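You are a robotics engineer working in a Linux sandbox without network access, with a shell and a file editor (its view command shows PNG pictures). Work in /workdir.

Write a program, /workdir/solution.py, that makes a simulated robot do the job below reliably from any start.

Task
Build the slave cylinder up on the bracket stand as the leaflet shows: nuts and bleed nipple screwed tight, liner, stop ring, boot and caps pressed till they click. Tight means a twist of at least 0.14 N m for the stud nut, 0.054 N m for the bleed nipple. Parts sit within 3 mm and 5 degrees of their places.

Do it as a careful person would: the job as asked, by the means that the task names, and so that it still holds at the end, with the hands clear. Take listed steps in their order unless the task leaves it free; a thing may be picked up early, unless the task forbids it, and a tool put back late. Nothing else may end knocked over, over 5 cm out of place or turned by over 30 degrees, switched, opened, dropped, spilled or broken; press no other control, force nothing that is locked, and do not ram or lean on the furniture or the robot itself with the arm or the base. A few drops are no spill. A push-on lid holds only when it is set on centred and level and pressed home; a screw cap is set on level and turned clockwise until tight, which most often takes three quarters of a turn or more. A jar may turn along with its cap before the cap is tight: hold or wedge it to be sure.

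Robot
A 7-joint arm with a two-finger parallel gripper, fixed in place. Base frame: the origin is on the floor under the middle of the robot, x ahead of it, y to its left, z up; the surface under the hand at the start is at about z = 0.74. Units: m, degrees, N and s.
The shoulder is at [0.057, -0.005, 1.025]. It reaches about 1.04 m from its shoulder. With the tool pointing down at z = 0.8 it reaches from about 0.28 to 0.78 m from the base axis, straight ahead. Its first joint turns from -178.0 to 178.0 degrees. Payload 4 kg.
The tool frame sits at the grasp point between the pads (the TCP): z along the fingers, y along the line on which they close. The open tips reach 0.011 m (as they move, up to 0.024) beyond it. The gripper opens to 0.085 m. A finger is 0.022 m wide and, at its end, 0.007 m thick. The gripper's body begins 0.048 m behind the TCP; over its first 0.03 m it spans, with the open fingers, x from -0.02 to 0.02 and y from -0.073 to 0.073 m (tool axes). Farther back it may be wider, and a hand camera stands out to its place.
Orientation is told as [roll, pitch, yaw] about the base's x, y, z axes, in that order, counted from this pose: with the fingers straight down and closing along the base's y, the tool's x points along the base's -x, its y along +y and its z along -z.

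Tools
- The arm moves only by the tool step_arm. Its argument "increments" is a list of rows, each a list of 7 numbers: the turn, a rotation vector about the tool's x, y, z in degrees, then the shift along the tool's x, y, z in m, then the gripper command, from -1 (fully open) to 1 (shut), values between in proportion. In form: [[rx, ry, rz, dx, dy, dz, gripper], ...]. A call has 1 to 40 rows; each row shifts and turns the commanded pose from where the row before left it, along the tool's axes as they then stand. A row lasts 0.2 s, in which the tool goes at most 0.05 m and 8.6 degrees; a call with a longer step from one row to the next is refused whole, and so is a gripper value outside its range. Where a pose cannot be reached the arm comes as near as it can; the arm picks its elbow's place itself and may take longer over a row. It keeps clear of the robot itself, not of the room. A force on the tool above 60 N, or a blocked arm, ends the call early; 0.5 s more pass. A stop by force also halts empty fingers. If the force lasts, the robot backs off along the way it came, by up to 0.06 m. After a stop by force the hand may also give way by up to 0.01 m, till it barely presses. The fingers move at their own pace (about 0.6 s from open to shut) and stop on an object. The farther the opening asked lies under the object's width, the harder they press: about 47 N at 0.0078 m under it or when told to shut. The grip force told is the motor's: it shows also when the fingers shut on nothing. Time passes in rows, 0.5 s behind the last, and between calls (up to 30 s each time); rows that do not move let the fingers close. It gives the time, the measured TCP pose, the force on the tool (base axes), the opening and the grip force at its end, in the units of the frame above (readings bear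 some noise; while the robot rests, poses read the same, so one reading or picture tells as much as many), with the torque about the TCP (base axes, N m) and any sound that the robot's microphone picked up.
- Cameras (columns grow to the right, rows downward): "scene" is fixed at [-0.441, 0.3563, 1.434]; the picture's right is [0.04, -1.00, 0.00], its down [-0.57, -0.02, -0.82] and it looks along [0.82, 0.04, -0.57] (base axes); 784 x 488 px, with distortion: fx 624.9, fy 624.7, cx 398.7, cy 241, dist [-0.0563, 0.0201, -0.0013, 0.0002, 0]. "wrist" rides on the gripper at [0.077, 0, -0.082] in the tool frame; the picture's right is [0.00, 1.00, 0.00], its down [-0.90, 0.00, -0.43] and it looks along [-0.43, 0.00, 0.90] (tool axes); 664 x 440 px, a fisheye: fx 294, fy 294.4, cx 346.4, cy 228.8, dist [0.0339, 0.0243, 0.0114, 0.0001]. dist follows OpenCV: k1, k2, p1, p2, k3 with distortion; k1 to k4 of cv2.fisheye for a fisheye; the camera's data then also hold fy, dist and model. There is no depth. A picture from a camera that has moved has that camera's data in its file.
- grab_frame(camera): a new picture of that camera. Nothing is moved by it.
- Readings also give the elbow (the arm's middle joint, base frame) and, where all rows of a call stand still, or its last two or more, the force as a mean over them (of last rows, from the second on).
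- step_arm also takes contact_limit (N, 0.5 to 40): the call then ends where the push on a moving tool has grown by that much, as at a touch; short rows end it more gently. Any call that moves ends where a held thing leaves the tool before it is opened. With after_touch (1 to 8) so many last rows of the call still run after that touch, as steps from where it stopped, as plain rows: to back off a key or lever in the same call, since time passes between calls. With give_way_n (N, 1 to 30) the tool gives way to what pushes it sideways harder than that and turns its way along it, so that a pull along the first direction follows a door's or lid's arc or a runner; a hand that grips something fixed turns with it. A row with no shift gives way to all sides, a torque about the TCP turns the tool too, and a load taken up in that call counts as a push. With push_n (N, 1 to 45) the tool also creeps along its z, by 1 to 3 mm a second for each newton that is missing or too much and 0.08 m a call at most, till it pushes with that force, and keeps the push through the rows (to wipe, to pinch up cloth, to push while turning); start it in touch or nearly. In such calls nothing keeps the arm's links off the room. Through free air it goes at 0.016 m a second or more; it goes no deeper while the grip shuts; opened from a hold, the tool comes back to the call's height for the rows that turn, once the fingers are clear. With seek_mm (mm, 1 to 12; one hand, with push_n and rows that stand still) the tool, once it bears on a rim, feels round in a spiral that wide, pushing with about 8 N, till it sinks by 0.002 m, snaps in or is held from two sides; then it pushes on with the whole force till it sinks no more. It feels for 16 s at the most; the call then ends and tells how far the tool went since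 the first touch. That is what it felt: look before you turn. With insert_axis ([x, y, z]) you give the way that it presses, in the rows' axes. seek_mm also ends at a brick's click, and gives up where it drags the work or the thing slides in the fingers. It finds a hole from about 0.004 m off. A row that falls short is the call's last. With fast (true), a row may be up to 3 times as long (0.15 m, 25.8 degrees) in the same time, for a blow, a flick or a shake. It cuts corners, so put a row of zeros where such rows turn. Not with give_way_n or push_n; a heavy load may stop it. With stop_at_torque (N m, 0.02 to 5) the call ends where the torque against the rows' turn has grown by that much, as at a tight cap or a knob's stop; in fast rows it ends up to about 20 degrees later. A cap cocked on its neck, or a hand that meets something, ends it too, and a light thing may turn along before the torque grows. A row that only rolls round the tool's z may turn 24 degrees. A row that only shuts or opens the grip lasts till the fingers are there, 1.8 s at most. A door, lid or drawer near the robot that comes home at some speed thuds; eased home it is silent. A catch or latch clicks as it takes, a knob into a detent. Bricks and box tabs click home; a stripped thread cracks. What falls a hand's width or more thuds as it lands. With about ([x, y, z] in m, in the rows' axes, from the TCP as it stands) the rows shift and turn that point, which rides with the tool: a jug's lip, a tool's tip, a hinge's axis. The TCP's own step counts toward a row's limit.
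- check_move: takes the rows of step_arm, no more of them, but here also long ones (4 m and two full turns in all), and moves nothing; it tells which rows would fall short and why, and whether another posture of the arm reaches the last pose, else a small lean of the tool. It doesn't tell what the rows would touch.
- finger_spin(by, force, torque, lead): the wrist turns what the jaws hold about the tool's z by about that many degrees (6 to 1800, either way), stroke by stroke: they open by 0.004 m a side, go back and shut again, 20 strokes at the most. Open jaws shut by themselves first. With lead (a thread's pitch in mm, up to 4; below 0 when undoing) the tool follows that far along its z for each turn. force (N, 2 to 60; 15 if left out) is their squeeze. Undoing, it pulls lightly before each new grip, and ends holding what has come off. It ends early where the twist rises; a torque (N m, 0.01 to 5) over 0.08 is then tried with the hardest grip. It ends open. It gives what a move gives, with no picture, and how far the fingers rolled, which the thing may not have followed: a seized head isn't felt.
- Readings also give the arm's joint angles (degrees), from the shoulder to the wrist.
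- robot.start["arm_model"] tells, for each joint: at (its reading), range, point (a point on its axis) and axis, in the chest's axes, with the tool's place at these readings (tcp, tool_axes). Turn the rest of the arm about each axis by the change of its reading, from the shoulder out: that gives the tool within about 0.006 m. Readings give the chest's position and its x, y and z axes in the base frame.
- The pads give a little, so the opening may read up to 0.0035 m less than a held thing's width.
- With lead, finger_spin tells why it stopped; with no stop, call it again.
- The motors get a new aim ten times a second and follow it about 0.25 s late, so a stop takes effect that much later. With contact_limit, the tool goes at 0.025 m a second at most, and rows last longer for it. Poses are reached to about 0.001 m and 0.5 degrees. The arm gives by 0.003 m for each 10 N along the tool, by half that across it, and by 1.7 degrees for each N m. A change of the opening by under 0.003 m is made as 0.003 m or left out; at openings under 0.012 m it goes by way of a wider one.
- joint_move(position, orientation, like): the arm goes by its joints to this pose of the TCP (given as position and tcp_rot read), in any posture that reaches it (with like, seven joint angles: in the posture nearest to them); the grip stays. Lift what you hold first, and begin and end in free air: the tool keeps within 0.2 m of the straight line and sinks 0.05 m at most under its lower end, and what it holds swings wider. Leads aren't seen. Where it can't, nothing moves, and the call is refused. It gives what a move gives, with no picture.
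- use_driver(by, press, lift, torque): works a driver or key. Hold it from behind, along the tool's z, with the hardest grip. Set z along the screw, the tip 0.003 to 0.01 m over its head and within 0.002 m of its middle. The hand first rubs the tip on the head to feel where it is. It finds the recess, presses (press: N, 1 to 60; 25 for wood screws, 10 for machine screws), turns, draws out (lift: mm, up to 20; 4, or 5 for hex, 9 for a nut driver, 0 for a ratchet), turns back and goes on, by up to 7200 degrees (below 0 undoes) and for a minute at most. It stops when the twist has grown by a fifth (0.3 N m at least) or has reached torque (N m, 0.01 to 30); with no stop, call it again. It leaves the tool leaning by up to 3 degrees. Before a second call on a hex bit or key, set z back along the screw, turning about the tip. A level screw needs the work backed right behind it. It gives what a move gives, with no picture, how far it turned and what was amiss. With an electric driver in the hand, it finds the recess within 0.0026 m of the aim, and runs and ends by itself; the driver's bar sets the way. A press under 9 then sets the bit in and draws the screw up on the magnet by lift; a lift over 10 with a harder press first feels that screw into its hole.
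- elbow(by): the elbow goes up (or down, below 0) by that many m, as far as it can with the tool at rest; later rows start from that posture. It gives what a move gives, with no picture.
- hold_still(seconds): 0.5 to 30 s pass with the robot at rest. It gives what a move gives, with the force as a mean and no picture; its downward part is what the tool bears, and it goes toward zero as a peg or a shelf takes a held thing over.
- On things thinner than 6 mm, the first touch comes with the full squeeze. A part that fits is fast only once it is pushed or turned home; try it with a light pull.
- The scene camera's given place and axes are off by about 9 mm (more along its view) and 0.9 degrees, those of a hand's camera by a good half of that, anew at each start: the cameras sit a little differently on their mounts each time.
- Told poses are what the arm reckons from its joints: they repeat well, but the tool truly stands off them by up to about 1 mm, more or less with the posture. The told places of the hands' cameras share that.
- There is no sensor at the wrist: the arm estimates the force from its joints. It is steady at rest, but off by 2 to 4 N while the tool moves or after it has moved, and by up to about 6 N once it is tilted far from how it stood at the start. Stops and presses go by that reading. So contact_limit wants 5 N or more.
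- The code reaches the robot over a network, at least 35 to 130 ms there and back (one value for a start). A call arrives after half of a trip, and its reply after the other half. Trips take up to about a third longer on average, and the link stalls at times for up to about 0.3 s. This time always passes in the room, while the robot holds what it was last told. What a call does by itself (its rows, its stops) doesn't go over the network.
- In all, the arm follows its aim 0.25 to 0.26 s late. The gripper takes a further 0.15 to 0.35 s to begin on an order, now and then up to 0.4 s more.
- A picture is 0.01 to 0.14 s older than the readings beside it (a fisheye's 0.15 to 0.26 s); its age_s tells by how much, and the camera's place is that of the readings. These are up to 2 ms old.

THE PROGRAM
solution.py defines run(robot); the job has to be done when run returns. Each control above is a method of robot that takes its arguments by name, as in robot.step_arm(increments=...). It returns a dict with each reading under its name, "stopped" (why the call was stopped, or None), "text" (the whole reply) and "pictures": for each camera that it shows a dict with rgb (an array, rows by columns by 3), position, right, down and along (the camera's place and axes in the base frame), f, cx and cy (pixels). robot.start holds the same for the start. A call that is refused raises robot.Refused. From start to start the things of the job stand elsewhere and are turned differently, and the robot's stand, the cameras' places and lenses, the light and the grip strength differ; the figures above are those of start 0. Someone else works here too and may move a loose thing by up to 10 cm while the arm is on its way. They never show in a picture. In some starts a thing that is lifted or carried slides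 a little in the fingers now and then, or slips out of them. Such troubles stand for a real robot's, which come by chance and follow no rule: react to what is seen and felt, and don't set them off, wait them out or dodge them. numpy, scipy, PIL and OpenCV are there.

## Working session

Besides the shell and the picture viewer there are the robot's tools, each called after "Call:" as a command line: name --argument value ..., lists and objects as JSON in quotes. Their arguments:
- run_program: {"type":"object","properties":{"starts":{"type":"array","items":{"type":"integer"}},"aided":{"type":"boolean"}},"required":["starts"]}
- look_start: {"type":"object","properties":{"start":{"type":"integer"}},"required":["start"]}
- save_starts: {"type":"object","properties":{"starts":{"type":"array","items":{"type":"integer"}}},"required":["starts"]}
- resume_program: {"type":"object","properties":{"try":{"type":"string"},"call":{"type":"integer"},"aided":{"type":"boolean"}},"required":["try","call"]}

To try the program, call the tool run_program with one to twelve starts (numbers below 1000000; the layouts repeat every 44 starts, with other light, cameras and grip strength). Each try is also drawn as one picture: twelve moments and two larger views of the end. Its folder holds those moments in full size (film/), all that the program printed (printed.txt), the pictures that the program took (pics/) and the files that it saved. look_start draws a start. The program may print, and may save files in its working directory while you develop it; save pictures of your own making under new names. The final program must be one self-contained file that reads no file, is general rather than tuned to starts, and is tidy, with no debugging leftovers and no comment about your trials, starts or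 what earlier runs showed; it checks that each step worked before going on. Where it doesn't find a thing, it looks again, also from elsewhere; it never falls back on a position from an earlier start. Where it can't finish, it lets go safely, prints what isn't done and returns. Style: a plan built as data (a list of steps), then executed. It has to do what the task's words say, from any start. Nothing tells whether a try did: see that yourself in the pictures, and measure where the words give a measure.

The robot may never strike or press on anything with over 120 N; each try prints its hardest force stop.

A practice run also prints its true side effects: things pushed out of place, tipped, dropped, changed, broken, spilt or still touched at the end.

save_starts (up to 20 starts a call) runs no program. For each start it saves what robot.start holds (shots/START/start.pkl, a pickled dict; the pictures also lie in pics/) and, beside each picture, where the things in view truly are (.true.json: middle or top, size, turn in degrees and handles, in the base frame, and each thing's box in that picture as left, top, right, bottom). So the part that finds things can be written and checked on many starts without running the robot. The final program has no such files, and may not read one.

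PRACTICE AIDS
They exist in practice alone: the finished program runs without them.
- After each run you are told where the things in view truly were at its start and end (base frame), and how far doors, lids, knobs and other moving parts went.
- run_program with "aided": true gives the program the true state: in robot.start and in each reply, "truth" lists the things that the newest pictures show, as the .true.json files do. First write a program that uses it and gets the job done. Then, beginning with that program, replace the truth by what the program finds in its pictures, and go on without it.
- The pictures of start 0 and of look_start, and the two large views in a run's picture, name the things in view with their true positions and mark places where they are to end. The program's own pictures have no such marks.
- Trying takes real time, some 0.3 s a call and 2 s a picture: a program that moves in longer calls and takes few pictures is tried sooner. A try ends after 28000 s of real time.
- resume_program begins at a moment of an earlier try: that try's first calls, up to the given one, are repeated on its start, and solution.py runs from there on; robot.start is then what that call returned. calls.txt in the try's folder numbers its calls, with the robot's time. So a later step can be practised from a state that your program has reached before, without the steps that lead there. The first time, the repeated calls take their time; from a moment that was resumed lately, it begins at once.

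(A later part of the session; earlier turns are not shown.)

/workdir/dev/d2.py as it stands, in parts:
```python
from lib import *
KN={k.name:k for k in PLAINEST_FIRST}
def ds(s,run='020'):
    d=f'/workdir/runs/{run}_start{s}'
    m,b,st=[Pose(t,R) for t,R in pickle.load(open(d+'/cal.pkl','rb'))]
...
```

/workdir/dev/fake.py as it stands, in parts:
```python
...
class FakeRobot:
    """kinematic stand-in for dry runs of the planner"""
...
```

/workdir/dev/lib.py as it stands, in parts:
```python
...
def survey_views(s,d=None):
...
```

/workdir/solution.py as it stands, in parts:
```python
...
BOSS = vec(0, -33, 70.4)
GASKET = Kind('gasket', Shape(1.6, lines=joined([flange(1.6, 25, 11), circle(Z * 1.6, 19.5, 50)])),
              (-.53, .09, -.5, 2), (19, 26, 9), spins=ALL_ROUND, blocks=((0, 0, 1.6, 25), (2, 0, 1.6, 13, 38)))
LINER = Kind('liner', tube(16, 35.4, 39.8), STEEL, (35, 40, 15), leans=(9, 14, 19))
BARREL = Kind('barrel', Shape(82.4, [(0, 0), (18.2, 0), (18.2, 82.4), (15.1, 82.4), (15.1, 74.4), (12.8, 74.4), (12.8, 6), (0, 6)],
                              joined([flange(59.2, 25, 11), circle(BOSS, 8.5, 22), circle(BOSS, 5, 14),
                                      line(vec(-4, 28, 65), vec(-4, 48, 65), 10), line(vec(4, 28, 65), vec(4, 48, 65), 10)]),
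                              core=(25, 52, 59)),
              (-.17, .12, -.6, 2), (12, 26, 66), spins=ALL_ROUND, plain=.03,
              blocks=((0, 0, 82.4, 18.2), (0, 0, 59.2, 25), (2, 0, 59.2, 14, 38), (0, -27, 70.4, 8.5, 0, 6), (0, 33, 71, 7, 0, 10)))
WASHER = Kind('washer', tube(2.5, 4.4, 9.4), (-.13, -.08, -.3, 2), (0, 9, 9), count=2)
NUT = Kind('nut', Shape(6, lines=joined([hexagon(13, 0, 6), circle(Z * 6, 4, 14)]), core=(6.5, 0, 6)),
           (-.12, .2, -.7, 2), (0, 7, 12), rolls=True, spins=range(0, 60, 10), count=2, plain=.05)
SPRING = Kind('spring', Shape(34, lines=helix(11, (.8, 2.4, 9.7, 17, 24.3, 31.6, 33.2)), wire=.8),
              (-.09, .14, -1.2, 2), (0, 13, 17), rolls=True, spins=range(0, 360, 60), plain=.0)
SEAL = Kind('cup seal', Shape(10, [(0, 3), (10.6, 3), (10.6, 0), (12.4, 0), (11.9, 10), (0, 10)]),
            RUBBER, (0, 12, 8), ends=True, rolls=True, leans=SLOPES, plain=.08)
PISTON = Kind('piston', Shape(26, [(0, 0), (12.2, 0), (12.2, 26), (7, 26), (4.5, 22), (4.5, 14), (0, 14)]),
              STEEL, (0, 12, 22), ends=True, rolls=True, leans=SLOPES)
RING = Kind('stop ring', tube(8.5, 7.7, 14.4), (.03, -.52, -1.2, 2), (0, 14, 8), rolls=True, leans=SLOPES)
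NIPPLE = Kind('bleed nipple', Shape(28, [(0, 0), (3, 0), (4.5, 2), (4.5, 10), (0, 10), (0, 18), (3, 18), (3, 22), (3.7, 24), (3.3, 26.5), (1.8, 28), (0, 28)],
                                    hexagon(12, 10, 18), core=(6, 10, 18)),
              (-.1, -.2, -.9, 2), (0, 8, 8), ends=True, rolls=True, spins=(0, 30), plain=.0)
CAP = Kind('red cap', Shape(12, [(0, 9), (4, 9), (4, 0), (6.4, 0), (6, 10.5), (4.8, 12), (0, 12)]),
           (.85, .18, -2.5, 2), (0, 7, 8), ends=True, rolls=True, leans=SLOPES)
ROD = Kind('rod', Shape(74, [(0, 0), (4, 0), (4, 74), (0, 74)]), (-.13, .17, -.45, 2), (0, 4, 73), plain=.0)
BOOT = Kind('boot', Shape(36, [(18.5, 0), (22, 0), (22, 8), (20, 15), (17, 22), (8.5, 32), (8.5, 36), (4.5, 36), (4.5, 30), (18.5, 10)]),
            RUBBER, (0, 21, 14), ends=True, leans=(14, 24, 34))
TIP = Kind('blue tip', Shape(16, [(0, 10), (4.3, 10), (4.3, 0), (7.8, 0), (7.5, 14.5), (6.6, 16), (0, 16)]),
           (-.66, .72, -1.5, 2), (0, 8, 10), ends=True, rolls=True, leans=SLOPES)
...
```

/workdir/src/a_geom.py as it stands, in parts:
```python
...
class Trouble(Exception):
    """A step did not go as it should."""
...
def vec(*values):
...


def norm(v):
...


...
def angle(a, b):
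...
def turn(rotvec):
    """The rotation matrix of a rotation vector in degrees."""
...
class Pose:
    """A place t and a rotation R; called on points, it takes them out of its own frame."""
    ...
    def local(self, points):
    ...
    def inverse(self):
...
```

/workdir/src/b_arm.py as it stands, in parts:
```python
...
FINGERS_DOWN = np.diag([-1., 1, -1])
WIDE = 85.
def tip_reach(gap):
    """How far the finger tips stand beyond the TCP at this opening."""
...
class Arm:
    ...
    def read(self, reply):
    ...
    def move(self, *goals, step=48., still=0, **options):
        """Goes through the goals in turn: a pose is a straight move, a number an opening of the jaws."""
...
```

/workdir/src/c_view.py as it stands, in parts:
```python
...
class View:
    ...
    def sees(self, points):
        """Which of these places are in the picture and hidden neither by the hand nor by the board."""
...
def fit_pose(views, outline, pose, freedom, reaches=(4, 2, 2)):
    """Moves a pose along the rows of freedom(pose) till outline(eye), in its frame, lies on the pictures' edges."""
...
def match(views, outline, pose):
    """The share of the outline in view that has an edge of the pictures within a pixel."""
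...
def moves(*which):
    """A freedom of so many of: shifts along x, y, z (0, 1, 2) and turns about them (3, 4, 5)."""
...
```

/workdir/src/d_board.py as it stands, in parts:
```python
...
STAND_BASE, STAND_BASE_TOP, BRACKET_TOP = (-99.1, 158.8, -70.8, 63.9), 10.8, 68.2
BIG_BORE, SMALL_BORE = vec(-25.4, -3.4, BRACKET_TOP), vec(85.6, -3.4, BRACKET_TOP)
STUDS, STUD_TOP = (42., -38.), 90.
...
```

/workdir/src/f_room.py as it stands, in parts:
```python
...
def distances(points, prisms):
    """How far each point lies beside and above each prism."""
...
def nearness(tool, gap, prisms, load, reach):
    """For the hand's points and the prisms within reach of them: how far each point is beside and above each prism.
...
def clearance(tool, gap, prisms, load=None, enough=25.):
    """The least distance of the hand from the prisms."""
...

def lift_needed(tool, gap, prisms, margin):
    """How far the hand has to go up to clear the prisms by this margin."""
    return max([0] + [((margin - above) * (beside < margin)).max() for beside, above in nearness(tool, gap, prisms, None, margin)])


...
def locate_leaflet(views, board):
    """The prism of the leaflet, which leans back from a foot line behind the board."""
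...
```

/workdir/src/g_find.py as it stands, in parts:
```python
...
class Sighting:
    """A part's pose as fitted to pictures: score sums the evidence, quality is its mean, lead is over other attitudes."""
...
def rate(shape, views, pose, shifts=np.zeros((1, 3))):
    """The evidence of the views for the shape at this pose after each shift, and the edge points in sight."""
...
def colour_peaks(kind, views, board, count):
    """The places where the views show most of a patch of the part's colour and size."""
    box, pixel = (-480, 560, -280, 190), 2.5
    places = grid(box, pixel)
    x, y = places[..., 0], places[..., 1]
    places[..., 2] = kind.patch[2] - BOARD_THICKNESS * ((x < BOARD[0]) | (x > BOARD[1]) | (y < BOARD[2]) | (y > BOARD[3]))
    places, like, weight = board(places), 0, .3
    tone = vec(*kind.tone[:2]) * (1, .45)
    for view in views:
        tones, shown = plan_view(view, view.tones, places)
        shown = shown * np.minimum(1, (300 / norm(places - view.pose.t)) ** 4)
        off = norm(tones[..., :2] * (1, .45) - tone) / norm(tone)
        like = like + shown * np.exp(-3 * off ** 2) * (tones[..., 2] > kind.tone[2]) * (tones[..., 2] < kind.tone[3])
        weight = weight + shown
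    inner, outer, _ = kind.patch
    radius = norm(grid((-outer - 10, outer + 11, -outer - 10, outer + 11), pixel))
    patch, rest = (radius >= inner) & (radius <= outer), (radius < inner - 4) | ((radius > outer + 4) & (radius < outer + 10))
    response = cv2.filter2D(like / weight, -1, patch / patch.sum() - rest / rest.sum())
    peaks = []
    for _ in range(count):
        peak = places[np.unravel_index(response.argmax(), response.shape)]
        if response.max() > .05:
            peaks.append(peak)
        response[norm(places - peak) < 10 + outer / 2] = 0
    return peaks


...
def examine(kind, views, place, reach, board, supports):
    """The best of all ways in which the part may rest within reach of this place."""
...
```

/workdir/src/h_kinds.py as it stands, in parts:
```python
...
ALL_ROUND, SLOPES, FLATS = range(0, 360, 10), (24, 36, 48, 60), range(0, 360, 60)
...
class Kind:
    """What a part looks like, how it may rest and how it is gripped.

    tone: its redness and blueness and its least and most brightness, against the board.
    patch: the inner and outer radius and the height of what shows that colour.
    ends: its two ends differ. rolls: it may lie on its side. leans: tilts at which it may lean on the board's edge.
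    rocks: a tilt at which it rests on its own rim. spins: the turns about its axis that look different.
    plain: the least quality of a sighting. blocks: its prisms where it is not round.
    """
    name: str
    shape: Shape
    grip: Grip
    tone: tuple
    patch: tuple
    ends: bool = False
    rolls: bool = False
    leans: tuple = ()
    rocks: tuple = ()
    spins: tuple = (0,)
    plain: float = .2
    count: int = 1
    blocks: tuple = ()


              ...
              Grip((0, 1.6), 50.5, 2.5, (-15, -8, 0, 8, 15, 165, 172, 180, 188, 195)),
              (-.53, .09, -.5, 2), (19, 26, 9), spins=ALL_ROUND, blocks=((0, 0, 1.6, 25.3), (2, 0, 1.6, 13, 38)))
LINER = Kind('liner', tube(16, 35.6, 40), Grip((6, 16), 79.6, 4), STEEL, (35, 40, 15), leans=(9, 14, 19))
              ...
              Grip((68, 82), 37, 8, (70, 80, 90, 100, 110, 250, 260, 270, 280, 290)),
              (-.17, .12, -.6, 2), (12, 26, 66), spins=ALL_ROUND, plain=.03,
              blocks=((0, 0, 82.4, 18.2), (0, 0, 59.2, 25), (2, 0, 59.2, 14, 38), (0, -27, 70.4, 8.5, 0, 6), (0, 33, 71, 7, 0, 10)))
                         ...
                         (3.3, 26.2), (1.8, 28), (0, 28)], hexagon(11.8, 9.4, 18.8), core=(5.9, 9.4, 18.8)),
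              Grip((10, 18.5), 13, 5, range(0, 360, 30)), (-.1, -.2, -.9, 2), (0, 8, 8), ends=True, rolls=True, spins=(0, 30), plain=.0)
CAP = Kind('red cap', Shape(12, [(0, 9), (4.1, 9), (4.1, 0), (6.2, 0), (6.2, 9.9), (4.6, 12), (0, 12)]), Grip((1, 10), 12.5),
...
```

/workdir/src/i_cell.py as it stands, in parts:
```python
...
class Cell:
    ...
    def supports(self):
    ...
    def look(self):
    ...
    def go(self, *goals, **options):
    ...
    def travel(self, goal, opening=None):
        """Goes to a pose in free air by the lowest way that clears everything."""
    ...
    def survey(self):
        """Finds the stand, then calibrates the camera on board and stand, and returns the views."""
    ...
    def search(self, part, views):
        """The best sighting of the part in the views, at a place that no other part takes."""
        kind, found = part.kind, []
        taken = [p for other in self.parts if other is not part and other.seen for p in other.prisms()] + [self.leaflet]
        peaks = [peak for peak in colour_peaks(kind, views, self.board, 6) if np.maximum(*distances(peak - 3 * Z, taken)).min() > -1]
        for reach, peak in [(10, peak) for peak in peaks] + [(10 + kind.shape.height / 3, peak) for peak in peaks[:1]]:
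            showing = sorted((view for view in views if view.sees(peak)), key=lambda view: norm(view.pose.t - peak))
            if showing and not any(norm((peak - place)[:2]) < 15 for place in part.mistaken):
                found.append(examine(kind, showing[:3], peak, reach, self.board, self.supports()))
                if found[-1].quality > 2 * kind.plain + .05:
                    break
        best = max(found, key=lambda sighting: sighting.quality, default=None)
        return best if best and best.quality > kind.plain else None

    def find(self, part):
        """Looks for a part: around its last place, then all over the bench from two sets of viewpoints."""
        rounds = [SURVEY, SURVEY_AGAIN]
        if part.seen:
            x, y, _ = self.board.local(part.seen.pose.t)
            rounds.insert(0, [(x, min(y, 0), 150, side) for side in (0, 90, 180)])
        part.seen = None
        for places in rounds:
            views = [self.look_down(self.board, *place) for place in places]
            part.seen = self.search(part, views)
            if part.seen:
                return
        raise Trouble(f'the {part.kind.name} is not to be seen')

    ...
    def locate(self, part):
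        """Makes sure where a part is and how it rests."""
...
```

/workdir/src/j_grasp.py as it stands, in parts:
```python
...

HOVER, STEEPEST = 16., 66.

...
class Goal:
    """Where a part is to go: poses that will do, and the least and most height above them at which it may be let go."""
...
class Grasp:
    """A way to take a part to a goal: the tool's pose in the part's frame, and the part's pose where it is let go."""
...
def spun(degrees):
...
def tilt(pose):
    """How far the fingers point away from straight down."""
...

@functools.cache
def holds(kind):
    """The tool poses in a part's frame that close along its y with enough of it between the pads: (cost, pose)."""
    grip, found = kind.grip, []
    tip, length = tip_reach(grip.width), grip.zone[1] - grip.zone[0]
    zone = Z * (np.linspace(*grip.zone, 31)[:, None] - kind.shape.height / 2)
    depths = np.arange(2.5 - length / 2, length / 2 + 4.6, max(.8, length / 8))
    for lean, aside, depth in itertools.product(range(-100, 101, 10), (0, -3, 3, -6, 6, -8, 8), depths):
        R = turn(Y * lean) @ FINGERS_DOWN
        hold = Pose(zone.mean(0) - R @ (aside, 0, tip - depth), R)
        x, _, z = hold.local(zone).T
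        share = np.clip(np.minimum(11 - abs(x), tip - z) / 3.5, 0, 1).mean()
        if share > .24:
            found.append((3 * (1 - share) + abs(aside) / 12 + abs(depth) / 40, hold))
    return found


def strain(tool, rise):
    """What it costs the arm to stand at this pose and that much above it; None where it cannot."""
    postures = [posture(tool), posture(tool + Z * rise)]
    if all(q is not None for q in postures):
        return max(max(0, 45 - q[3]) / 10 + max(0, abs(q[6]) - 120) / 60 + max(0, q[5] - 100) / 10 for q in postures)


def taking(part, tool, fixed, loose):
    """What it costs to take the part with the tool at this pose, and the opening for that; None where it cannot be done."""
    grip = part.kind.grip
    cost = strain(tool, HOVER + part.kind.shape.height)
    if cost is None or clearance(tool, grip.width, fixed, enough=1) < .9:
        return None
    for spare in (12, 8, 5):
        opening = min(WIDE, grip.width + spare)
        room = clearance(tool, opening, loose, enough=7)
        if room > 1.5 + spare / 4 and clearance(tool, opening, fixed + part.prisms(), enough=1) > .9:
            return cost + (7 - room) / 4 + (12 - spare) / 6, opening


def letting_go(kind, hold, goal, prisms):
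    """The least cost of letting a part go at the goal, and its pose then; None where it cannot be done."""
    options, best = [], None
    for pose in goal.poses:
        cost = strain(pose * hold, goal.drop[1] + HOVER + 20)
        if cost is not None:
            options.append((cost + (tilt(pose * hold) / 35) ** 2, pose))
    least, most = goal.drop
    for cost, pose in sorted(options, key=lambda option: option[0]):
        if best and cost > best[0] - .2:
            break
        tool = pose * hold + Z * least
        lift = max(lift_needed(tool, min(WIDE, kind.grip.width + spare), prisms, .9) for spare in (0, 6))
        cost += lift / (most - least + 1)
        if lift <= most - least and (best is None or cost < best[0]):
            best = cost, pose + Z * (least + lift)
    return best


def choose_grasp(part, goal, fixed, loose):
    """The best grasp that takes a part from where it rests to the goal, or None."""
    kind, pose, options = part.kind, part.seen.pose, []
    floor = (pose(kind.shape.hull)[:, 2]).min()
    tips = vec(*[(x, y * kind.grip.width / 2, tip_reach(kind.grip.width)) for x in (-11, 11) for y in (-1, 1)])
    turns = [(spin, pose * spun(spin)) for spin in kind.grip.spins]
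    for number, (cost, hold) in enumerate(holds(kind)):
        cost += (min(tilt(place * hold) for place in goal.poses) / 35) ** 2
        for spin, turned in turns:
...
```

```bash
cd /workdir; python3 - <<'E'
p='/workdir/src/f_room.py'; s=open(p).read()
s=s.replace('''def lift_needed(tool, gap, prisms, margin):
    """How far the hand has to go up to clear the prisms by this margin."""
    return max([0] + [((margin - above) * (beside < margin)).max() for beside, above in nearness(tool, gap, prisms, None, margin)])''',
'''def lift_needed(tool, gap, prisms, load=None, margin=.9):
    """How far the hand has to go up to clear the prisms by this margin."""
    return max([0] + [((margin - above) * (beside < margin)).max() for beside, above in nearness(tool, gap, prisms, load, margin)])''')
open(p,'w').write(s)
p='/workdir/src/j_grasp.py'; s=open(p).read()
s=s.replace("kind.grip.width + spare), prisms, .9)","kind.grip.width + spare), prisms)")
open(p,'w').write(s)
p='/workdir/src/g_find.py'; s=open(p).read()
s=s.replace('"""The places where the views show most of a patch of the part\'s colour and size."""','"""The places where the views show most of a patch of the part\'s colour and size: (place, how much)."""')
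s=s.replace("peaks.append(peak)","peaks.append((peak, response.max()))")
open(p,'w').write(s)
p='/workdir/src/i_cell.py'; s=open(p).read()
old=s[s.index("        peaks = [peak for peak"):s.index("    def find(")]
new='''        peaks = [(peak, likeness) for peak, likeness in colour_peaks(kind, views, self.board, 6)
                 if np.maximum(*distances(peak - 3 * Z, taken)).min() > -1
                 and not any(norm((peak - place)[:2]) < 15 for place in part.mistaken)]
        for reach, (peak, likeness) in [(10, peak) for peak in peaks] + [(10 + kind.shape.height / 3, peak) for peak in peaks[:1]]:
            showing = sorted((view for view in views if view.sees(peak)), key=lambda view: norm(view.pose.t - peak))
            seen = showing and examine(kind, showing[:3], peak, reach, self.board, self.supports())
            if seen and seen.quality > kind.plain - .1:
                found.append((seen.quality + 2 * likeness, seen))
                if seen.quality > 2 * kind.plain + .05:
                    break
        return max(found, key=lambda pair: pair[0], default=(0, None))[1]

'''
s=s.replace(old,new); open(p,'w').write(s)
E
cat > src/k_work.py <<'E'
# ---------------------------------------------------------------- handling the parts

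class Fitter(Cell):
    """The robot as it takes the parts, sets them in and fastens them."""

    def lower(self, goal):
        """Goes slowly to a pose till something is in the way; tells how far short of it the hand stays."""
        arm = self.arm
        for _ in range(3):
            before = arm.pose.t
            if arm.move(goal, step=3, contact_limit=6):
                return 0
            if 'force' not in arm.stopped:
                raise Trouble(f'a move was stopped: {arm.stopped}')
            if norm(arm.pose.t - before) < 1:
                break
        return norm(goal.t - arm.pose.t)

    def holding(self, part):
        return self.arm.squeeze > 2.5 and -4.5 < self.arm.gap - part.kind.grip.width < 2.5

    def grasp_for(self, part, goal):
        loose = [other for other in self.parts if other.seen and not other.seat and other is not part]
        return choose_grasp(part, goal, self.prisms(part, *loose), [p for other in loose for p in other.prisms()] + [self.leaflet])

    def take(self, part, grasp):
        """Hovers over a part, looks once more from there, grips it and lifts it."""
        kind, pose = part.kind, part.seen.pose
        rise = Z * (lift_needed(pose * grasp.hold, kind.grip.width - 4, part.prisms()) + HOVER)
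        self.travel(pose * grasp.hold + rise, grasp.opening)
        view = self.look()
        pose = fit_pose([view], kind.shape.outline, pose, moves(0, 1, 5))
        score, count = rate(kind.shape, [view], pose)
        if score[0] < (kind.plain - .1) * count or norm(pose.t - part.seen.pose.t) > 3:
            raise Trouble(f'the {kind.name} is no longer where it was')
        tool = pose * grasp.hold
        self.go(tool + rise)
        if self.lower(tool) > 1.5:
            raise Trouble(f'something is in the way of the {kind.name}')
        self.go(kind.grip.width - kind.grip.squeeze, still=1)
        if not self.holding(part):
            raise Trouble(f'the {kind.name} is not gripped')
        self.load = grasp.hold.local(kind.shape.hull[::3])
        self.go(tool + rise, step=15)

    def gauge(self, view, guide):
        """Refits the stand, with all that is on it, and then the guiding part to a view."""
        stand = fit_pose([view], stand_edges, self.stand, moves(0, 1, 2, 5), (6, 3, 2, 2))
        if match([view], stand_edges, stand) < .25 or abs(stand.t[2] - self.board.t[2]) > 2.5:
            raise Trouble('the stand is no longer where it was')
        for part in self.parts:
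            if part.seat:
                part.seen.pose = stand * self.stand.inverse() * part.seen.pose
        self.stand = stand
        if guide:
            guide.seen.pose = fit_pose([view], guide.kind.shape.outline, guide.seen.pose, moves(0, 1, 5), (3, 2, 2))

    def frame(self, guide):
        """The frame in which places on the stand count: the stand's own, moved as far as the guiding part is off its seat."""
        return guide.seen.pose * guide.seat.inverse() if guide else self.stand

    def set_down(self, part, grasp, slack, guide=None, on_stand=False):
        """Carries the held part to where it is let go, lowers it to within slack of that, and lets go."""
        kind, arm, pose = part.kind, self.arm, grasp.release
        part.seen = None
        rise = Z * (lift_needed(pose * grasp.hold, arm.gap, self.prisms(), self.load) + 10)
        self.travel(pose * grasp.hold + rise)
        view = self.look()
        if not self.holding(part):
            raise Trouble(f'the {kind.name} slipped out')
        if on_stand:
            before = self.frame(guide)
            self.gauge(view, guide)
            pose = self.frame(guide) * before.inverse() * pose
        tool = pose * grasp.hold
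        self.go(tool + rise)
        short = self.lower(tool)
        if short > slack:
            raise Trouble(f'the {kind.name} does not go in')
        self.load, part.seen = None, Sighting(pose + Z * short, 'standing')
        self.go(min(WIDE, kind.grip.width + 6))
        self.go(arm.aim + Z * (lift_needed(arm.aim, kind.grip.width - 4, part.prisms()) + 8), step=15)

    def spare_places(self, part, attitude):
        """A goal on the free stretch of the board before the stand, where the part stands upright or lies on its side."""
        shape, prisms = part.kind.shape, [p for other in self.parts if other.seen and other is not part for p in other.prisms()]
        spots = [self.board((x, y, 0)) for y in (-140, -175) for x in (150, 90, 30, -30)]
        spot = max(spots, key=lambda place: min(70, distances(place, prisms)[0].min()))
        tipped = np.eye(3) if attitude == 'standing' else turn(Y * 90)
        height = -(shape.hull @ tipped[2]).min()
        rolls = (0,) if attitude == 'standing' else (0, 180)
        return Goal([Pose(spot + Z * height, turn(Z * a) @ tipped) * spun(roll) for a in range(0, 360, 20) for roll in rolls], (.2, 1.5))

    def lay_anew(self, part):
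        """Sets a part down again, upright if that can be done and else on its side."""
        for attitude in ('standing', 'lying'):
            grasp = self.grasp_for(part, self.spare_places(part, attitude))
            if grasp:
                self.take(part, grasp)
                self.set_down(part, grasp, 3)
                part.seen.attitude = attitude
                return
        raise Trouble(f'the {part.kind.name} cannot be gripped where it is')

    def upright(self, place, gap, spins, *without):
        """The easiest pose with the fingers straight down and their tips at a place, closing at one of these turns on the stand."""
        prisms, options = self.prisms(*without), []
        for spin in spins:
            tool = Pose(place + Z * tip_reach(gap), self.stand.R @ turn(Z * spin) @ FINGERS_DOWN)
            cost = strain(tool, 30)
            if cost is not None and clearance(tool + Z, gap, prisms, enough=1) > 0:
                options.append((cost + angle(tool.x, self.arm.aim.x) / 180, tool))
        if not options:
            raise Trouble('there is no room for the hand')
        return min(options, key=lambda option: option[0])[1]

    def press(self, part, gap):
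        """Presses a part home with the finger tips this far apart, ever harder till it clicks."""
        arm, shape = self.arm, part.kind.shape
        tool = self.upright(part.seen.pose(Z * shape.height / 2), gap, range(0, 360, 15), part)
        self.travel(tool + Z * 14, gap)
        self.lower(tool + -Z * 12)
        resting = arm.force[2]
        for _ in range(14):
            if 'snap' in arm.heard or 'click' in arm.heard:
                return self.go(tool + Z * 14)
            if arm.force[2] - resting > 48:
                break
            self.go(arm.aim + -Z * 2, still=1)
        self.go(tool + Z * 14)
        raise Trouble(f'the {part.kind.name} does not click')

    def screw(self, part, stroke, tips, travel, pitch, torque):
        """Runs a part down its thread in strokes about its axis, then tightens it."""
        arm, grip = self.arm, part.kind.grip
        shut, wide = grip.width - grip.squeeze, grip.width + 6
        seat = self.stand * part.seat
        foot = vec(*part.seen.pose.t[:2], seat.t[2] - part.kind.shape.height / 2)
        start = self.upright(foot + Z * (tips + travel), grip.width, (stroke / 2, 180 + stroke / 2), part)
        if norm(start.t - arm.aim.t) > 5 or angle(start.x, arm.aim.x) > 3:
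            self.travel(start + Z * 14, wide)
        self.go(wide)
        if self.lower(start) > 2:
            raise Trouble(f'something is in the way of the {part.kind.name}')
        strokes = travel / pitch * 360 / stroke
        for done in range(0, math.ceil(strokes) + 20, 5):
            for k in range(5):
                low = start + -Z * travel * min(1, (done + k) / strokes)
                goals = (goals if k else []) + [wide, low, shut, low * spun(stroke)]
            self.go(*goals)
            if done + 5 > strokes - 6:
                self.go(wide, low * spun(stroke / 4))
                arm.read(arm.robot.finger_spin(by=stroke / 2, lead=pitch, torque=torque))
                arm.aim, arm.opening = arm.pose, arm.gap
                if 'torque' in (arm.stopped or ''):
                    return self.go(wide, arm.aim + Z * 25)
        raise Trouble(f'the {part.kind.name} does not get tight')

    def fit(self, step):
        part = next(part for part in self.parts if part.kind is step.kind and not part.seat)
        guide = next((other for other in self.parts if other.kind is step.guide), None)
        seat = Pose(vec(*step.place) + Z * part.kind.shape.height / 2)
        for _ in range(4):
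            self.locate(part)
            goal = Goal([self.frame(guide) * seat * spun(spin) for spin in step.spins], step.drop)
            grasp = self.grasp_for(part, goal)
            if grasp:
                break
            self.lay_anew(part)
        self.take(part, grasp)
        self.set_down(part, grasp, goal.poses[0].t[2] + step.drop[1] + .7 - grasp.release.t[2], guide, on_stand=True)
        part.seat = seat
        if not step.fasten:
            part.seen.pose = Pose((self.frame(guide) * seat).t, part.seen.pose.R)
        else:
            step.fasten(self, part)
            part.seen.pose = Pose((self.frame(guide) * seat).t, part.seen.pose.R)


E
cat > src/l_plan.py <<'E'
# ---------------------------------------------------------------- the plan

@dataclass
class Step:
    """Fitting a part.

    place: where its foot ends, in the stand's frame. drop: how far above that it may be let go, at least and at most.
    guide: the fitted part that it goes in or on. spins: the turns about its axis that will do. fasten: what is then done to it.
    """
    kind: Kind
    place: tuple
    drop: tuple
    guide: Kind = None
    spins: tuple = range(0, 360, 15)
    fasten: callable = None


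def bore(height, x=0., y=0.):
    return SMALL_BORE[0] + x, SMALL_BORE[1] + y, height


def pressed(gap):
    return functools.partial(Fitter.press, gap=gap)


def screwed(**how):
    return functools.partial(Fitter.screw, **how)


PLAN = [
    Step(GASKET, bore(BRACKET_TOP), (.5, 9), spins=(0,)),
    Step(LINER, (*BIG_BORE[:2], 52.2), (1, 10), fasten=pressed(65)),
    Step(BARREL, bore(17.2), (-.5, 1.5), spins=(0,)),
    *(Step(WASHER, bore(76.4, x), (.3, 8)) for x in STUDS),
    *(Step(NUT, bore(78.9, x), (6, 8), spins=(30, 210), fasten=screwed(stroke=60, tips=1.6, travel=6.6, pitch=1.25, torque=.2))
      for x in STUDS),
    Step(SPRING, bore(23.2), (35, 72), BARREL),
    Step(SEAL, bore(57), (25, 41), BARREL),
    Step(PISTON, bore(66.6), (1, 29), BARREL),
    Step(RING, bore(91.6), (1.5, 6), BARREL, fasten=pressed(0)),
    Step(NIPPLE, bore(78.3, y=BOSS[1]), (3, 8), BARREL),
    Step(CAP, bore(96.5, y=BOSS[1]), (1, 5), NIPPLE, fasten=pressed(0)),
    Step(ROD, bore(80), (0, 4), BARREL),
    Step(BOOT, bore(91), (1, 5), BARREL, fasten=pressed(10.5)),
    Step(TIP, bore(144), (1, 6), ROD, fasten=pressed(0)),
]


def run(robot):
    fitter = Fitter(robot)
    views = fitter.survey()
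    for part in fitter.parts:
        part.seen = fitter.search(part, views)
    for step in PLAN:
        fitter.fit(step)
E
cat > dev/t_plan.py <<'E'
# offline planner check from survey data
from d2 import *
from fake import FakeRobot
def cell(s):
    if os.path.exists(f'/workdir/runs/020_start{s}'): V,b,st,D,mk=ds(s)
    else: V,b,st,D,mk=survey_views(s)
    c=Fitter(FakeRobot(s)); c.board,c.stand,c.leaflet=b,st,locate_leaflet(V,b)
    for p in c.parts: p.seen=c.search(p,V)
    return c
def show(g,part,goal,t0):
    tool=part.seen.pose*g.hold; rel=g.release*g.hold
    return 'cost %.1f tilt %.0f->%.0f open %.0f drop %.1f tipz %.1f  %.1fs'%(g.cost,tilt(tool),tilt(rel),g.opening,g.release.t[2]-goal.poses[0].t[2],tool((0,0,tip_reach(part.kind.grip.width)))[2]-752,time.time()-t0)
if __name__=='__main__':
  for s in map(int,sys.argv[1:]):
    c=cell(s); print('--',s)
    for step in PLAN:
        part=next(p for p in c.parts if p.kind is step.kind and not p.seat); guide=next((o for o in c.parts if o.kind is step.guide),None)
        seat=Pose(vec(*step.place)+Z*part.kind.shape.height/2)
        if part.seen is None: print(part.kind.name,'missing')
        else:
          for k in range(3):
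            goal=Goal([c.frame(guide)*seat*spun(a) for a in step.spins],step.drop); t0=time.time()
            g=c.grasp_for(part,goal)
            if g: print('%-13s %-8s'%(part.kind.name,part.seen.attitude),show(g,part,goal,t0)); break
            for att in ('standing','lying'):
                goal=c.spare_places(part,att); g=c.grasp_for(part,goal)
                if g: print('%-13s %-8s %3.0f RELAY %s'%(part.kind.name,part.seen.attitude,angle(part.seen.pose.z,Z),att),show(g,part,goal,t0)); part.seen=Sighting(g.release,att); break
            else: print(part.kind.name,part.seen.attitude,'NO GRASP',c.board.local(part.seen.pose.t),'%.1fs'%(time.time()-t0)); break
        part.seat=seat; part.seen=Sighting(c.stand*seat,'standing')
E
cd dev; (python3 t_plan.py 17 36 > o1.txt 2>&1 & python3 t_plan.py 15 7 > o2.txt 2>&1; wait); cat o1.txt o2.txt
```

```text
-- 17
gasket        standing cost 0.5 tilt 0->0 open 62 drop 4.3 tipz 2.7  0.2s
liner         leaning  cost 2.1 tilt 15->0 open 85 drop 9.5 tipz 3.8  9.7s
barrel        standing cost 0.3 tilt 0->0 open 49 drop -0.5 tipz 63.7  0.2s
washer        standing cost 0.6 tilt 0->0 open 31 drop 4.1 tipz 4.4  1.6s
washer        standing cost 0.6 tilt 0->0 open 31 drop 4.1 tipz 4.4  1.6s
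nut           standing cost 1.6 tilt 0->0 open 25 drop 6.0 tipz 9.1  1.0s
nut           standing cost 1.6 tilt 0->0 open 25 drop 6.0 tipz 9.1  1.0s
spring        lying    cost 5.8 tilt 20->70 open 36 drop 65.3 tipz -5.3  1.1s
cup seal standing NO GRASP [251.52 -50.85   4.97] 1.9s
piston        lying    cost 11.2 tilt 20->90 open 37 drop 24.4 tipz -3.3  6.3s
stop ring     leaning   49 RELAY standing cost 5.4 tilt 7->50 open 41 drop 0.8 tipz -0.3  17.0s
stop ring     standing cost 2.7 tilt 0->0 open 41 drop 5.4 tipz 4.2  12.1s
bleed nipple  lying    cost 9.4 tilt 10->80 open 18 drop 3.0 tipz 3.2  4.5s
red cap       standing   0 RELAY standing cost 1.0 tilt 0->0 open 24 drop 0.2 tipz 1.8  22.8s
red cap       standing   0 RELAY standing cost 0.7 tilt 0->0 open 24 drop 0.2 tipz 0.9  29.0s
red cap       standing   0 RELAY standing cost 0.7 tilt 0->0 open 24 drop 0.2 tipz 0.9  30.3s
rod           standing cost 0.6 tilt 10->10 open 20 drop 0.0 tipz 51.6  0.8s
boot          standing cost 1.2 tilt 0->0 open 56 drop 1.0 tipz 1.8  2.5s
blue tip      standing cost 0.8 tilt 0->0 open 28 drop 1.0 tipz 1.9  2.2s
-- 36
gasket        standing cost 2.1 tilt 20->20 open 62 drop 6.0 tipz 4.9  0.4s
liner         standing cost 2.6 tilt 10->10 open 85 drop 9.6 tipz 9.2  14.5s
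barrel        standing cost 0.3 tilt 0->0 open 49 drop -0.5 tipz 63.8  0.1s
washer        standing cost 0.7 tilt 0->0 open 31 drop 4.1 tipz 4.6  2.1s
washer        standing cost 0.6 tilt 0->0 open 31 drop 4.1 tipz 4.6  1.6s
nut           standing cost 1.6 tilt 0->0 open 25 drop 6.0 tipz 9.3  1.0s
nut           standing cost 1.8 tilt 10->10 open 25 drop 6.0 tipz 9.3  1.1s
spring        standing cost 1.2 tilt 0->0 open 36 drop 65.8 tipz 11.8  3.1s
cup seal      lying     90 RELAY lying cost 3.3 tilt 14->10 open 36 drop 0.2 tipz -2.2  7.2s
cup seal      lying     90 RELAY standing cost 6.4 tilt 30->60 open 36 drop 1.0 tipz 7.2  34.9s
cup seal      standing cost 2.2 tilt 0->0 open 36 drop 40.5 tipz 4.0  9.5s
piston        lying    cost 12.6 tilt 14->100 open 37 drop 26.3 tipz -4.1  5.9s
stop ring     standing cost 2.7 tilt 0->0 open 41 drop 5.4 tipz 3.6  10.3s
bleed nipple  lying    cost 10.4 tilt 2->90 open 25 drop 3.9 tipz 3.3  5.5s
red cap       lying     90 RELAY lying cost 0.1 tilt 0->0 open 24 drop 0.2 tipz -9.3  24.5s
red cap       lying     90 RELAY lying cost 0.1 tilt 0->0 open 24 drop 0.2 tipz 2.8  31.7s
red cap       lying     90 RELAY lying cost 0.1 tilt 0->0 open 24 drop 0.2 tipz 2.8  34.4s
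rod           standing cost 0.6 tilt 10->10 open 20 drop 0.0 tipz 51.8  0.7s
boot          standing cost 1.1 tilt 0->0 open 56 drop 1.0 tipz 2.0  2.5s
blue tip      standing cost 0.7 tilt 0->0 open 28 drop 1.0 tipz 2.1  1.5s
-- 15
gasket        standing cost 0.5 tilt 0->0 open 62 drop 4.3 tipz 2.6  0.2s
liner         standing cost 1.9 tilt 0->0 open 85 drop 9.5 tipz 7.0  7.8s
barrel        standing cost 0.3 tilt 0->0 open 49 drop -0.5 tipz 63.5  0.2s
washer        standing cost 0.6 tilt 0->0 open 31 drop 4.1 tipz 4.3  1.5s
washer        standing cost 0.6 tilt 0->0 open 31 drop 4.1 tipz 4.3  1.5s
nut           standing cost 1.6 tilt 0->0 open 25 drop 6.0 tipz 9.0  1.0s
nut lying NO GRASP [457.97 -14.83  -4.53] 4.9s
spring        lying    cost 5.7 tilt 20->70 open 36 drop 65.3 tipz -5.4  1.1s
cup seal standing NO GRASP [ 334.63 -112.39    4.96] 1.9s
piston standing NO GRASP [ 380.38 -125.12   12.96] 1.9s
stop ring     standing cost 2.7 tilt 0->0 open 41 drop 5.4 tipz 3.3  9.4s
bleed nipple  lying    cost 8.7 tilt 10->80 open 25 drop 7.4 tipz 3.1  4.2s
red cap       standing   0 RELAY standing cost 1.0 tilt 0->0 open 24 drop 0.2 tipz 1.7  26.2s
red cap       standing   0 RELAY standing cost 0.7 tilt 0->0 open 24 drop 0.2 tipz 0.8  28.7s
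red cap       standing   0 RELAY standing cost 0.7 tilt 0->0 open 24 drop 0.2 tipz 0.8  29.1s
rod           standing cost 1.3 tilt 20->20 open 20 drop 0.0 tipz 52.1  1.6s
boot          standing cost 1.7 tilt 10->10 open 56 drop 1.0 tipz 2.8  4.8s
blue tip      leaning  cost 9.0 tilt 42->90 open 28 drop 1.0 tipz -3.0  0.9s
-- 7
gasket        standing cost 0.5 tilt 0->0 open 62 drop 4.3 tipz 2.8  0.2s
liner         standing cost 1.9 tilt 0->0 open 85 drop 9.5 tipz 7.2  8.6s
barrel        standing cost 0.3 tilt 0->0 open 49 drop -0.5 tipz 63.7  0.1s
washer        standing cost 0.6 tilt 0->0 open 31 drop 4.1 tipz 4.5  1.7s
washer        standing cost 0.6 tilt 0->0 open 31 drop 4.1 tipz 4.5  1.6s
nut           standing cost 1.6 tilt 0->0 open 25 drop 6.0 tipz 9.2  1.1s
nut           standing cost 1.6 tilt 0->0 open 25 drop 6.0 tipz 9.2  1.1s
spring        standing cost 1.7 tilt 10->10 open 36 drop 67.5 tipz 11.9  7.3s
cup seal      standing cost 2.6 tilt 0->0 open 36 drop 40.5 tipz 3.0  12.1s
piston standing NO GRASP [223.44 -15.31  13.01] 1.9s
stop ring     standing cost 2.7 tilt 0->0 open 41 drop 5.4 tipz 3.5  9.7s
bleed nipple  lying    cost 6.4 tilt 10->80 open 25 drop 7.4 tipz 3.3  1.6s
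red cap lying NO GRASP [398.86 100.6   -5.79] 7.5s
rod           standing cost 0.6 tilt 10->10 open 20 drop 0.0 tipz 51.7  0.7s
boot          standing cost 1.0 tilt 0->0 open 56 drop 1.0 tipz 1.9  2.6s
blue tip leaning NO GRASP [ 461.18 -139.27   -2.22] 1.8s
```

```bash
cd /workdir; python3 - <<'E'
p='/workdir/src/j_grasp.py'; s=open(p).read()
s=s.replace("HOVER, STEEPEST = 16., 66.","HOVER = 16.")
old=s[s.index("@functools.cache\ndef holds"):s.index("def strain")]
new='''@functools.cache
def holds(kind, lean):
    """The tool poses in a part's frame, leaning so far about its y, with enough of it between the pads: (cost, pose)."""
    grip, found = kind.grip, []
    tip, length = tip_reach(grip.width), grip.zone[1] - grip.zone[0]
    zone = Z * (np.linspace(*grip.zone, 31)[:, None] - kind.shape.height / 2)
    R = turn(Y * lean) @ FINGERS_DOWN
    depths = np.arange(2.5 - length / 2, length / 2 + 4.6, max(.7, length / 10))
    for aside, depth in itertools.product((0, -3, 3, -6, 6, -8, 8), depths):
        hold = Pose(zone.mean(0) - R @ (aside, 0, tip - depth), R)
        x, _, z = hold.local(zone).T
        share = np.clip(np.minimum(11 - abs(x), tip - z) / 3.5, 0, 1).mean()
        if share > .24:
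            found.append((3 * (1 - share) + abs(aside) / 8 + abs(depth) / 40, hold))
    return found


'''
s=s.replace(old,new)
old=s[s.index("def taking"):]
new='''def taking(part, tool, fixed, loose):
    """What it costs to bring the hand round a part at this pose, and the opening for that; None where it cannot be done."""
    grip = part.kind.grip
    if clearance(tool, grip.width, fixed, enough=1) < .9:
        return None
    for spare in (12, 8, 5):
        opening = min(WIDE, grip.width + spare)
        room = clearance(tool, opening, loose, enough=7)
        if room > 1.5 + spare / 4 and clearance(tool, opening, fixed + part.prisms(), enough=1) > .9:
            return (7 - room) / 4 + (12 - spare) / 6, opening


def letting_go(kind, hold, places, drop, prisms):
    """The least cost of letting a part go over one of the places, (cost, pose), and its pose then; or None."""
    (least, most), best, failures = drop, None, 0
    for cost, pose in places:
        if failures > 7 or (best and cost > best[0] - .3):
            break
        tool = pose * hold + Z * least
        lift = lift_needed(tool, min(WIDE, kind.grip.width + 6), prisms)
        if lift <= most - least:
            lift = max(lift, lift_needed(tool, kind.grip.width, prisms))
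        cost += lift / (most - least + 1)
        if lift <= most - least and (best is None or cost < best[0]):
            best = cost, pose + Z * (least + lift)
        else:
            failures += 1
    return best


def choose_grasp(part, goal, fixed, loose):
    """The best grasp that takes a part from where it rests to the goal, or None."""
    kind, pose, options = part.kind, part.seen.pose, []
    floor = pose(kind.shape.hull)[:, 2].min() - 7
    tips = vec(*[(x, y * kind.grip.width / 2, tip_reach(kind.grip.width)) for x in (-11, 11) for y in (-1, 1)])

    @functools.cache
    def places(lean, keyed):
        tools = [(place, place * spun(keyed) * holds(kind, lean)[0][1]) for place in goal.poses]
        costs = [(strain(tool, goal.drop[1] + HOVER + 20), tilt(tool), place) for place, tool in tools if tilt(tool) < 95]
        return sorted(((cost + (lean / 35) ** 2, place) for cost, lean, place in costs if cost is not None), key=lambda pair: pair[0])

    @functools.cache
    def release(lean, keyed, hold):
        return letting_go(kind, spun(keyed) * hold, places(lean, keyed), goal.drop, fixed + loose)

    for lean, spin in itertools.product(range(-170, 181, 10), kind.grip.spins):
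        turned, keyed = pose * spun(spin), spin * kind.keyed
        tool = turned * holds(kind, lean)[0][1]
        cost = strain(tool, HOVER + kind.shape.height) if tilt(tool) < 66 and places(lean, keyed) else None
        if cost is not None:
            cost += (tilt(tool) / 30) ** 2 + 2 * abs(tool.y[2]) + places(lean, keyed)[0][0]
            options += [(cost + more, lean, spin, hold) for more, hold in holds(kind, lean) if turned(hold(tips))[:, 2].min() > floor]
    best, patience = None, 150
    for cost, lean, spin, hold in sorted(options, key=lambda option: option[0]):
        if best and (cost > best.cost - .3 or patience < 0):
            break
        keyed = spin * kind.keyed
        if release(lean, keyed, hold):
            effort, place = release(lean, keyed, hold)
            cost += effort - places(lean, keyed)[0][0]
            if best is None or cost < best.cost - .3:
                patience -= best is not None
                take = taking(part, pose * spun(spin) * hold, fixed, loose)
                if take and (best is None or cost + take[0] < best.cost):
                    best = Grasp(cost + take[0], spun(spin) * hold, take[1], place * spun(keyed - spin))
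    return best


'''
s=s.replace(old,new); open(p,'w').write(s)
p='/workdir/src/h_kinds.py'; s=open(p).read()
s=s.replace("plain: the least quality of a sighting. blocks: its prisms where it is not round.","plain: the least quality of a sighting. keyed: it fits one way round only. blocks: its prisms as it stands upright.")
s=s.replace("    count: int = 1\n","    count: int = 1\n    keyed: bool = False\n")
s=s.replace("spins=ALL_ROUND, blocks=","spins=ALL_ROUND, keyed=True, blocks=").replace("spins=ALL_ROUND, plain=.03,","spins=ALL_ROUND, plain=.03, keyed=True,")
s=s.replace("spins=(0, 30), plain=.0)","spins=(0, 30), plain=.0,\n              blocks=((0, 0, 18.8, 6.5), (0, 0, 28, 3.3)))")
open(p,'w').write(s)
E
cd dev; (python3 t_plan.py 17 36 > o1.txt 2>&1 & python3 t_plan.py 15 7 > o2.txt 2>&1; wait); cat o1.txt o2.txt | grep -v "^washer\|^barrel\|^gasket\|^boot"
```

```text
-- 17
liner         leaning  cost 2.2 tilt 15->0 open 85 drop 9.3 tipz 4.0  2.0s
nut           standing cost 1.4 tilt 0->0 open 25 drop 6.0 tipz 8.7  0.8s
nut           standing cost 1.4 tilt 0->0 open 25 drop 6.0 tipz 8.7  0.8s
spring        lying    cost 5.7 tilt 20->70 open 36 drop 65.9 tipz -6.7  2.1s
cup seal      standing 180 RELAY lying cost 8.2 tilt 60->30 open 36 drop 0.2 tipz 10.5  12.1s
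cup seal      lying    cost 8.4 tilt 30->60 open 36 drop 40.9 tipz 7.6  7.9s
piston        lying    cost 11.2 tilt 20->90 open 37 drop 24.4 tipz -3.1  0.8s
stop ring     leaning   49 RELAY standing cost 5.4 tilt 7->50 open 41 drop 0.8 tipz -0.3  9.3s
stop ring     standing cost 2.6 tilt 0->0 open 41 drop 5.8 tipz 3.8  1.8s
bleed nipple  lying    cost 9.6 tilt 10->80 open 18 drop 7.2 tipz 4.3  4.3s
red cap       standing cost 0.8 tilt 0->0 open 24 drop 1.0 tipz 1.1  0.9s
rod           standing cost 0.5 tilt 10->10 open 20 drop 0.0 tipz 51.6  0.4s
blue tip      standing cost 0.6 tilt 0->0 open 28 drop 1.0 tipz 1.4  0.9s
-- 36
liner         standing cost 2.6 tilt 10->10 open 85 drop 9.1 tipz 9.6  1.5s
nut           standing cost 1.4 tilt 0->0 open 25 drop 6.0 tipz 8.9  0.6s
nut           standing cost 1.6 tilt 10->10 open 25 drop 6.0 tipz 8.9  0.8s
spring        standing cost 1.2 tilt 0->0 open 36 drop 65.8 tipz 11.8  0.5s
cup seal      lying     90 RELAY lying cost 2.7 tilt 22->20 open 36 drop 0.2 tipz -3.8  4.5s
cup seal      lying    cost 8.2 tilt 30->60 open 36 drop 40.9 tipz 7.7  5.7s
piston        lying     90 RELAY lying cost 0.9 tilt 20->20 open 37 drop 0.2 tipz -5.0  0.6s
piston        lying    cost 5.0 tilt 40->50 open 37 drop 25.5 tipz 8.2  0.7s
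stop ring     standing cost 2.6 tilt 0->0 open 41 drop 5.8 tipz 3.2  1.7s
bleed nipple  lying    cost 10.7 tilt 2->90 open 25 drop 6.9 tipz 2.7  7.4s
red cap       lying    cost 8.7 tilt 10->80 open 20 drop 4.3 tipz -8.7  6.1s
rod           standing cost 0.5 tilt 10->10 open 20 drop 0.0 tipz 51.8  0.2s
blue tip      standing cost 0.6 tilt 0->0 open 28 drop 1.0 tipz 1.6  0.6s
-- 15
liner         standing cost 1.9 tilt 0->0 open 85 drop 9.3 tipz 7.3  1.3s
nut           standing cost 1.4 tilt 0->0 open 25 drop 6.0 tipz 8.6  0.8s
nut lying NO GRASP [457.97 -14.83  -4.53] 17.3s
spring        lying    cost 5.6 tilt 20->70 open 36 drop 65.9 tipz -6.9  2.0s
cup seal      standing 180 RELAY lying cost 8.1 tilt 60->30 open 36 drop 0.2 tipz 10.4  9.7s
cup seal      lying    cost 8.5 tilt 30->60 open 36 drop 40.9 tipz 7.5  7.6s
piston        standing 180 RELAY lying cost 7.0 tilt 30->60 open 37 drop 0.8 tipz 6.5  5.4s
piston        lying    cost 5.2 tilt 30->60 open 37 drop 25.8 tipz 8.0  1.6s
stop ring     standing cost 2.6 tilt 0->0 open 41 drop 5.8 tipz 2.9  1.7s
bleed nipple  lying    cost 8.9 tilt 10->80 open 25 drop 7.4 tipz 3.3  3.1s
red cap       standing cost 0.8 tilt 0->0 open 24 drop 1.0 tipz 1.0  1.0s
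rod           standing cost 1.1 tilt 20->20 open 20 drop 0.0 tipz 52.1  0.3s
blue tip      leaning  cost 9.0 tilt 52->80 open 28 drop 1.0 tipz -2.0  0.4s
-- 7
liner         standing cost 1.9 tilt 0->0 open 85 drop 9.3 tipz 7.5  1.2s
nut           standing cost 1.4 tilt 0->0 open 25 drop 6.0 tipz 8.8  0.7s
nut           standing cost 1.4 tilt 0->0 open 25 drop 6.0 tipz 8.8  0.7s
spring        standing cost 1.7 tilt 10->10 open 36 drop 67.5 tipz 11.9  0.9s
cup seal      standing cost 2.7 tilt 0->0 open 36 drop 40.5 tipz 3.0  1.9s
piston        standing 180 RELAY lying cost 7.1 tilt 30->60 open 37 drop 0.8 tipz 6.7  6.6s
piston        lying    cost 5.2 tilt 30->60 open 37 drop 25.8 tipz 8.1  1.5s
stop ring     standing cost 2.6 tilt 0->0 open 41 drop 5.8 tipz 3.1  1.6s
bleed nipple  lying    cost 6.4 tilt 10->80 open 25 drop 7.4 tipz 3.5  2.4s
red cap lying NO GRASP [398.86 100.6   -5.79] 10.9s
rod           standing cost 0.5 tilt 10->10 open 20 drop 0.0 tipz 51.7  0.2s
blue tip      leaning  175 RELAY lying cost 5.9 tilt 45->40 open 28 drop 1.3 tipz -2.3  3.8s
blue tip      lying    cost 4.8 tilt 30->60 open 28 drop 1.0 tipz 6.7  0.3s
```

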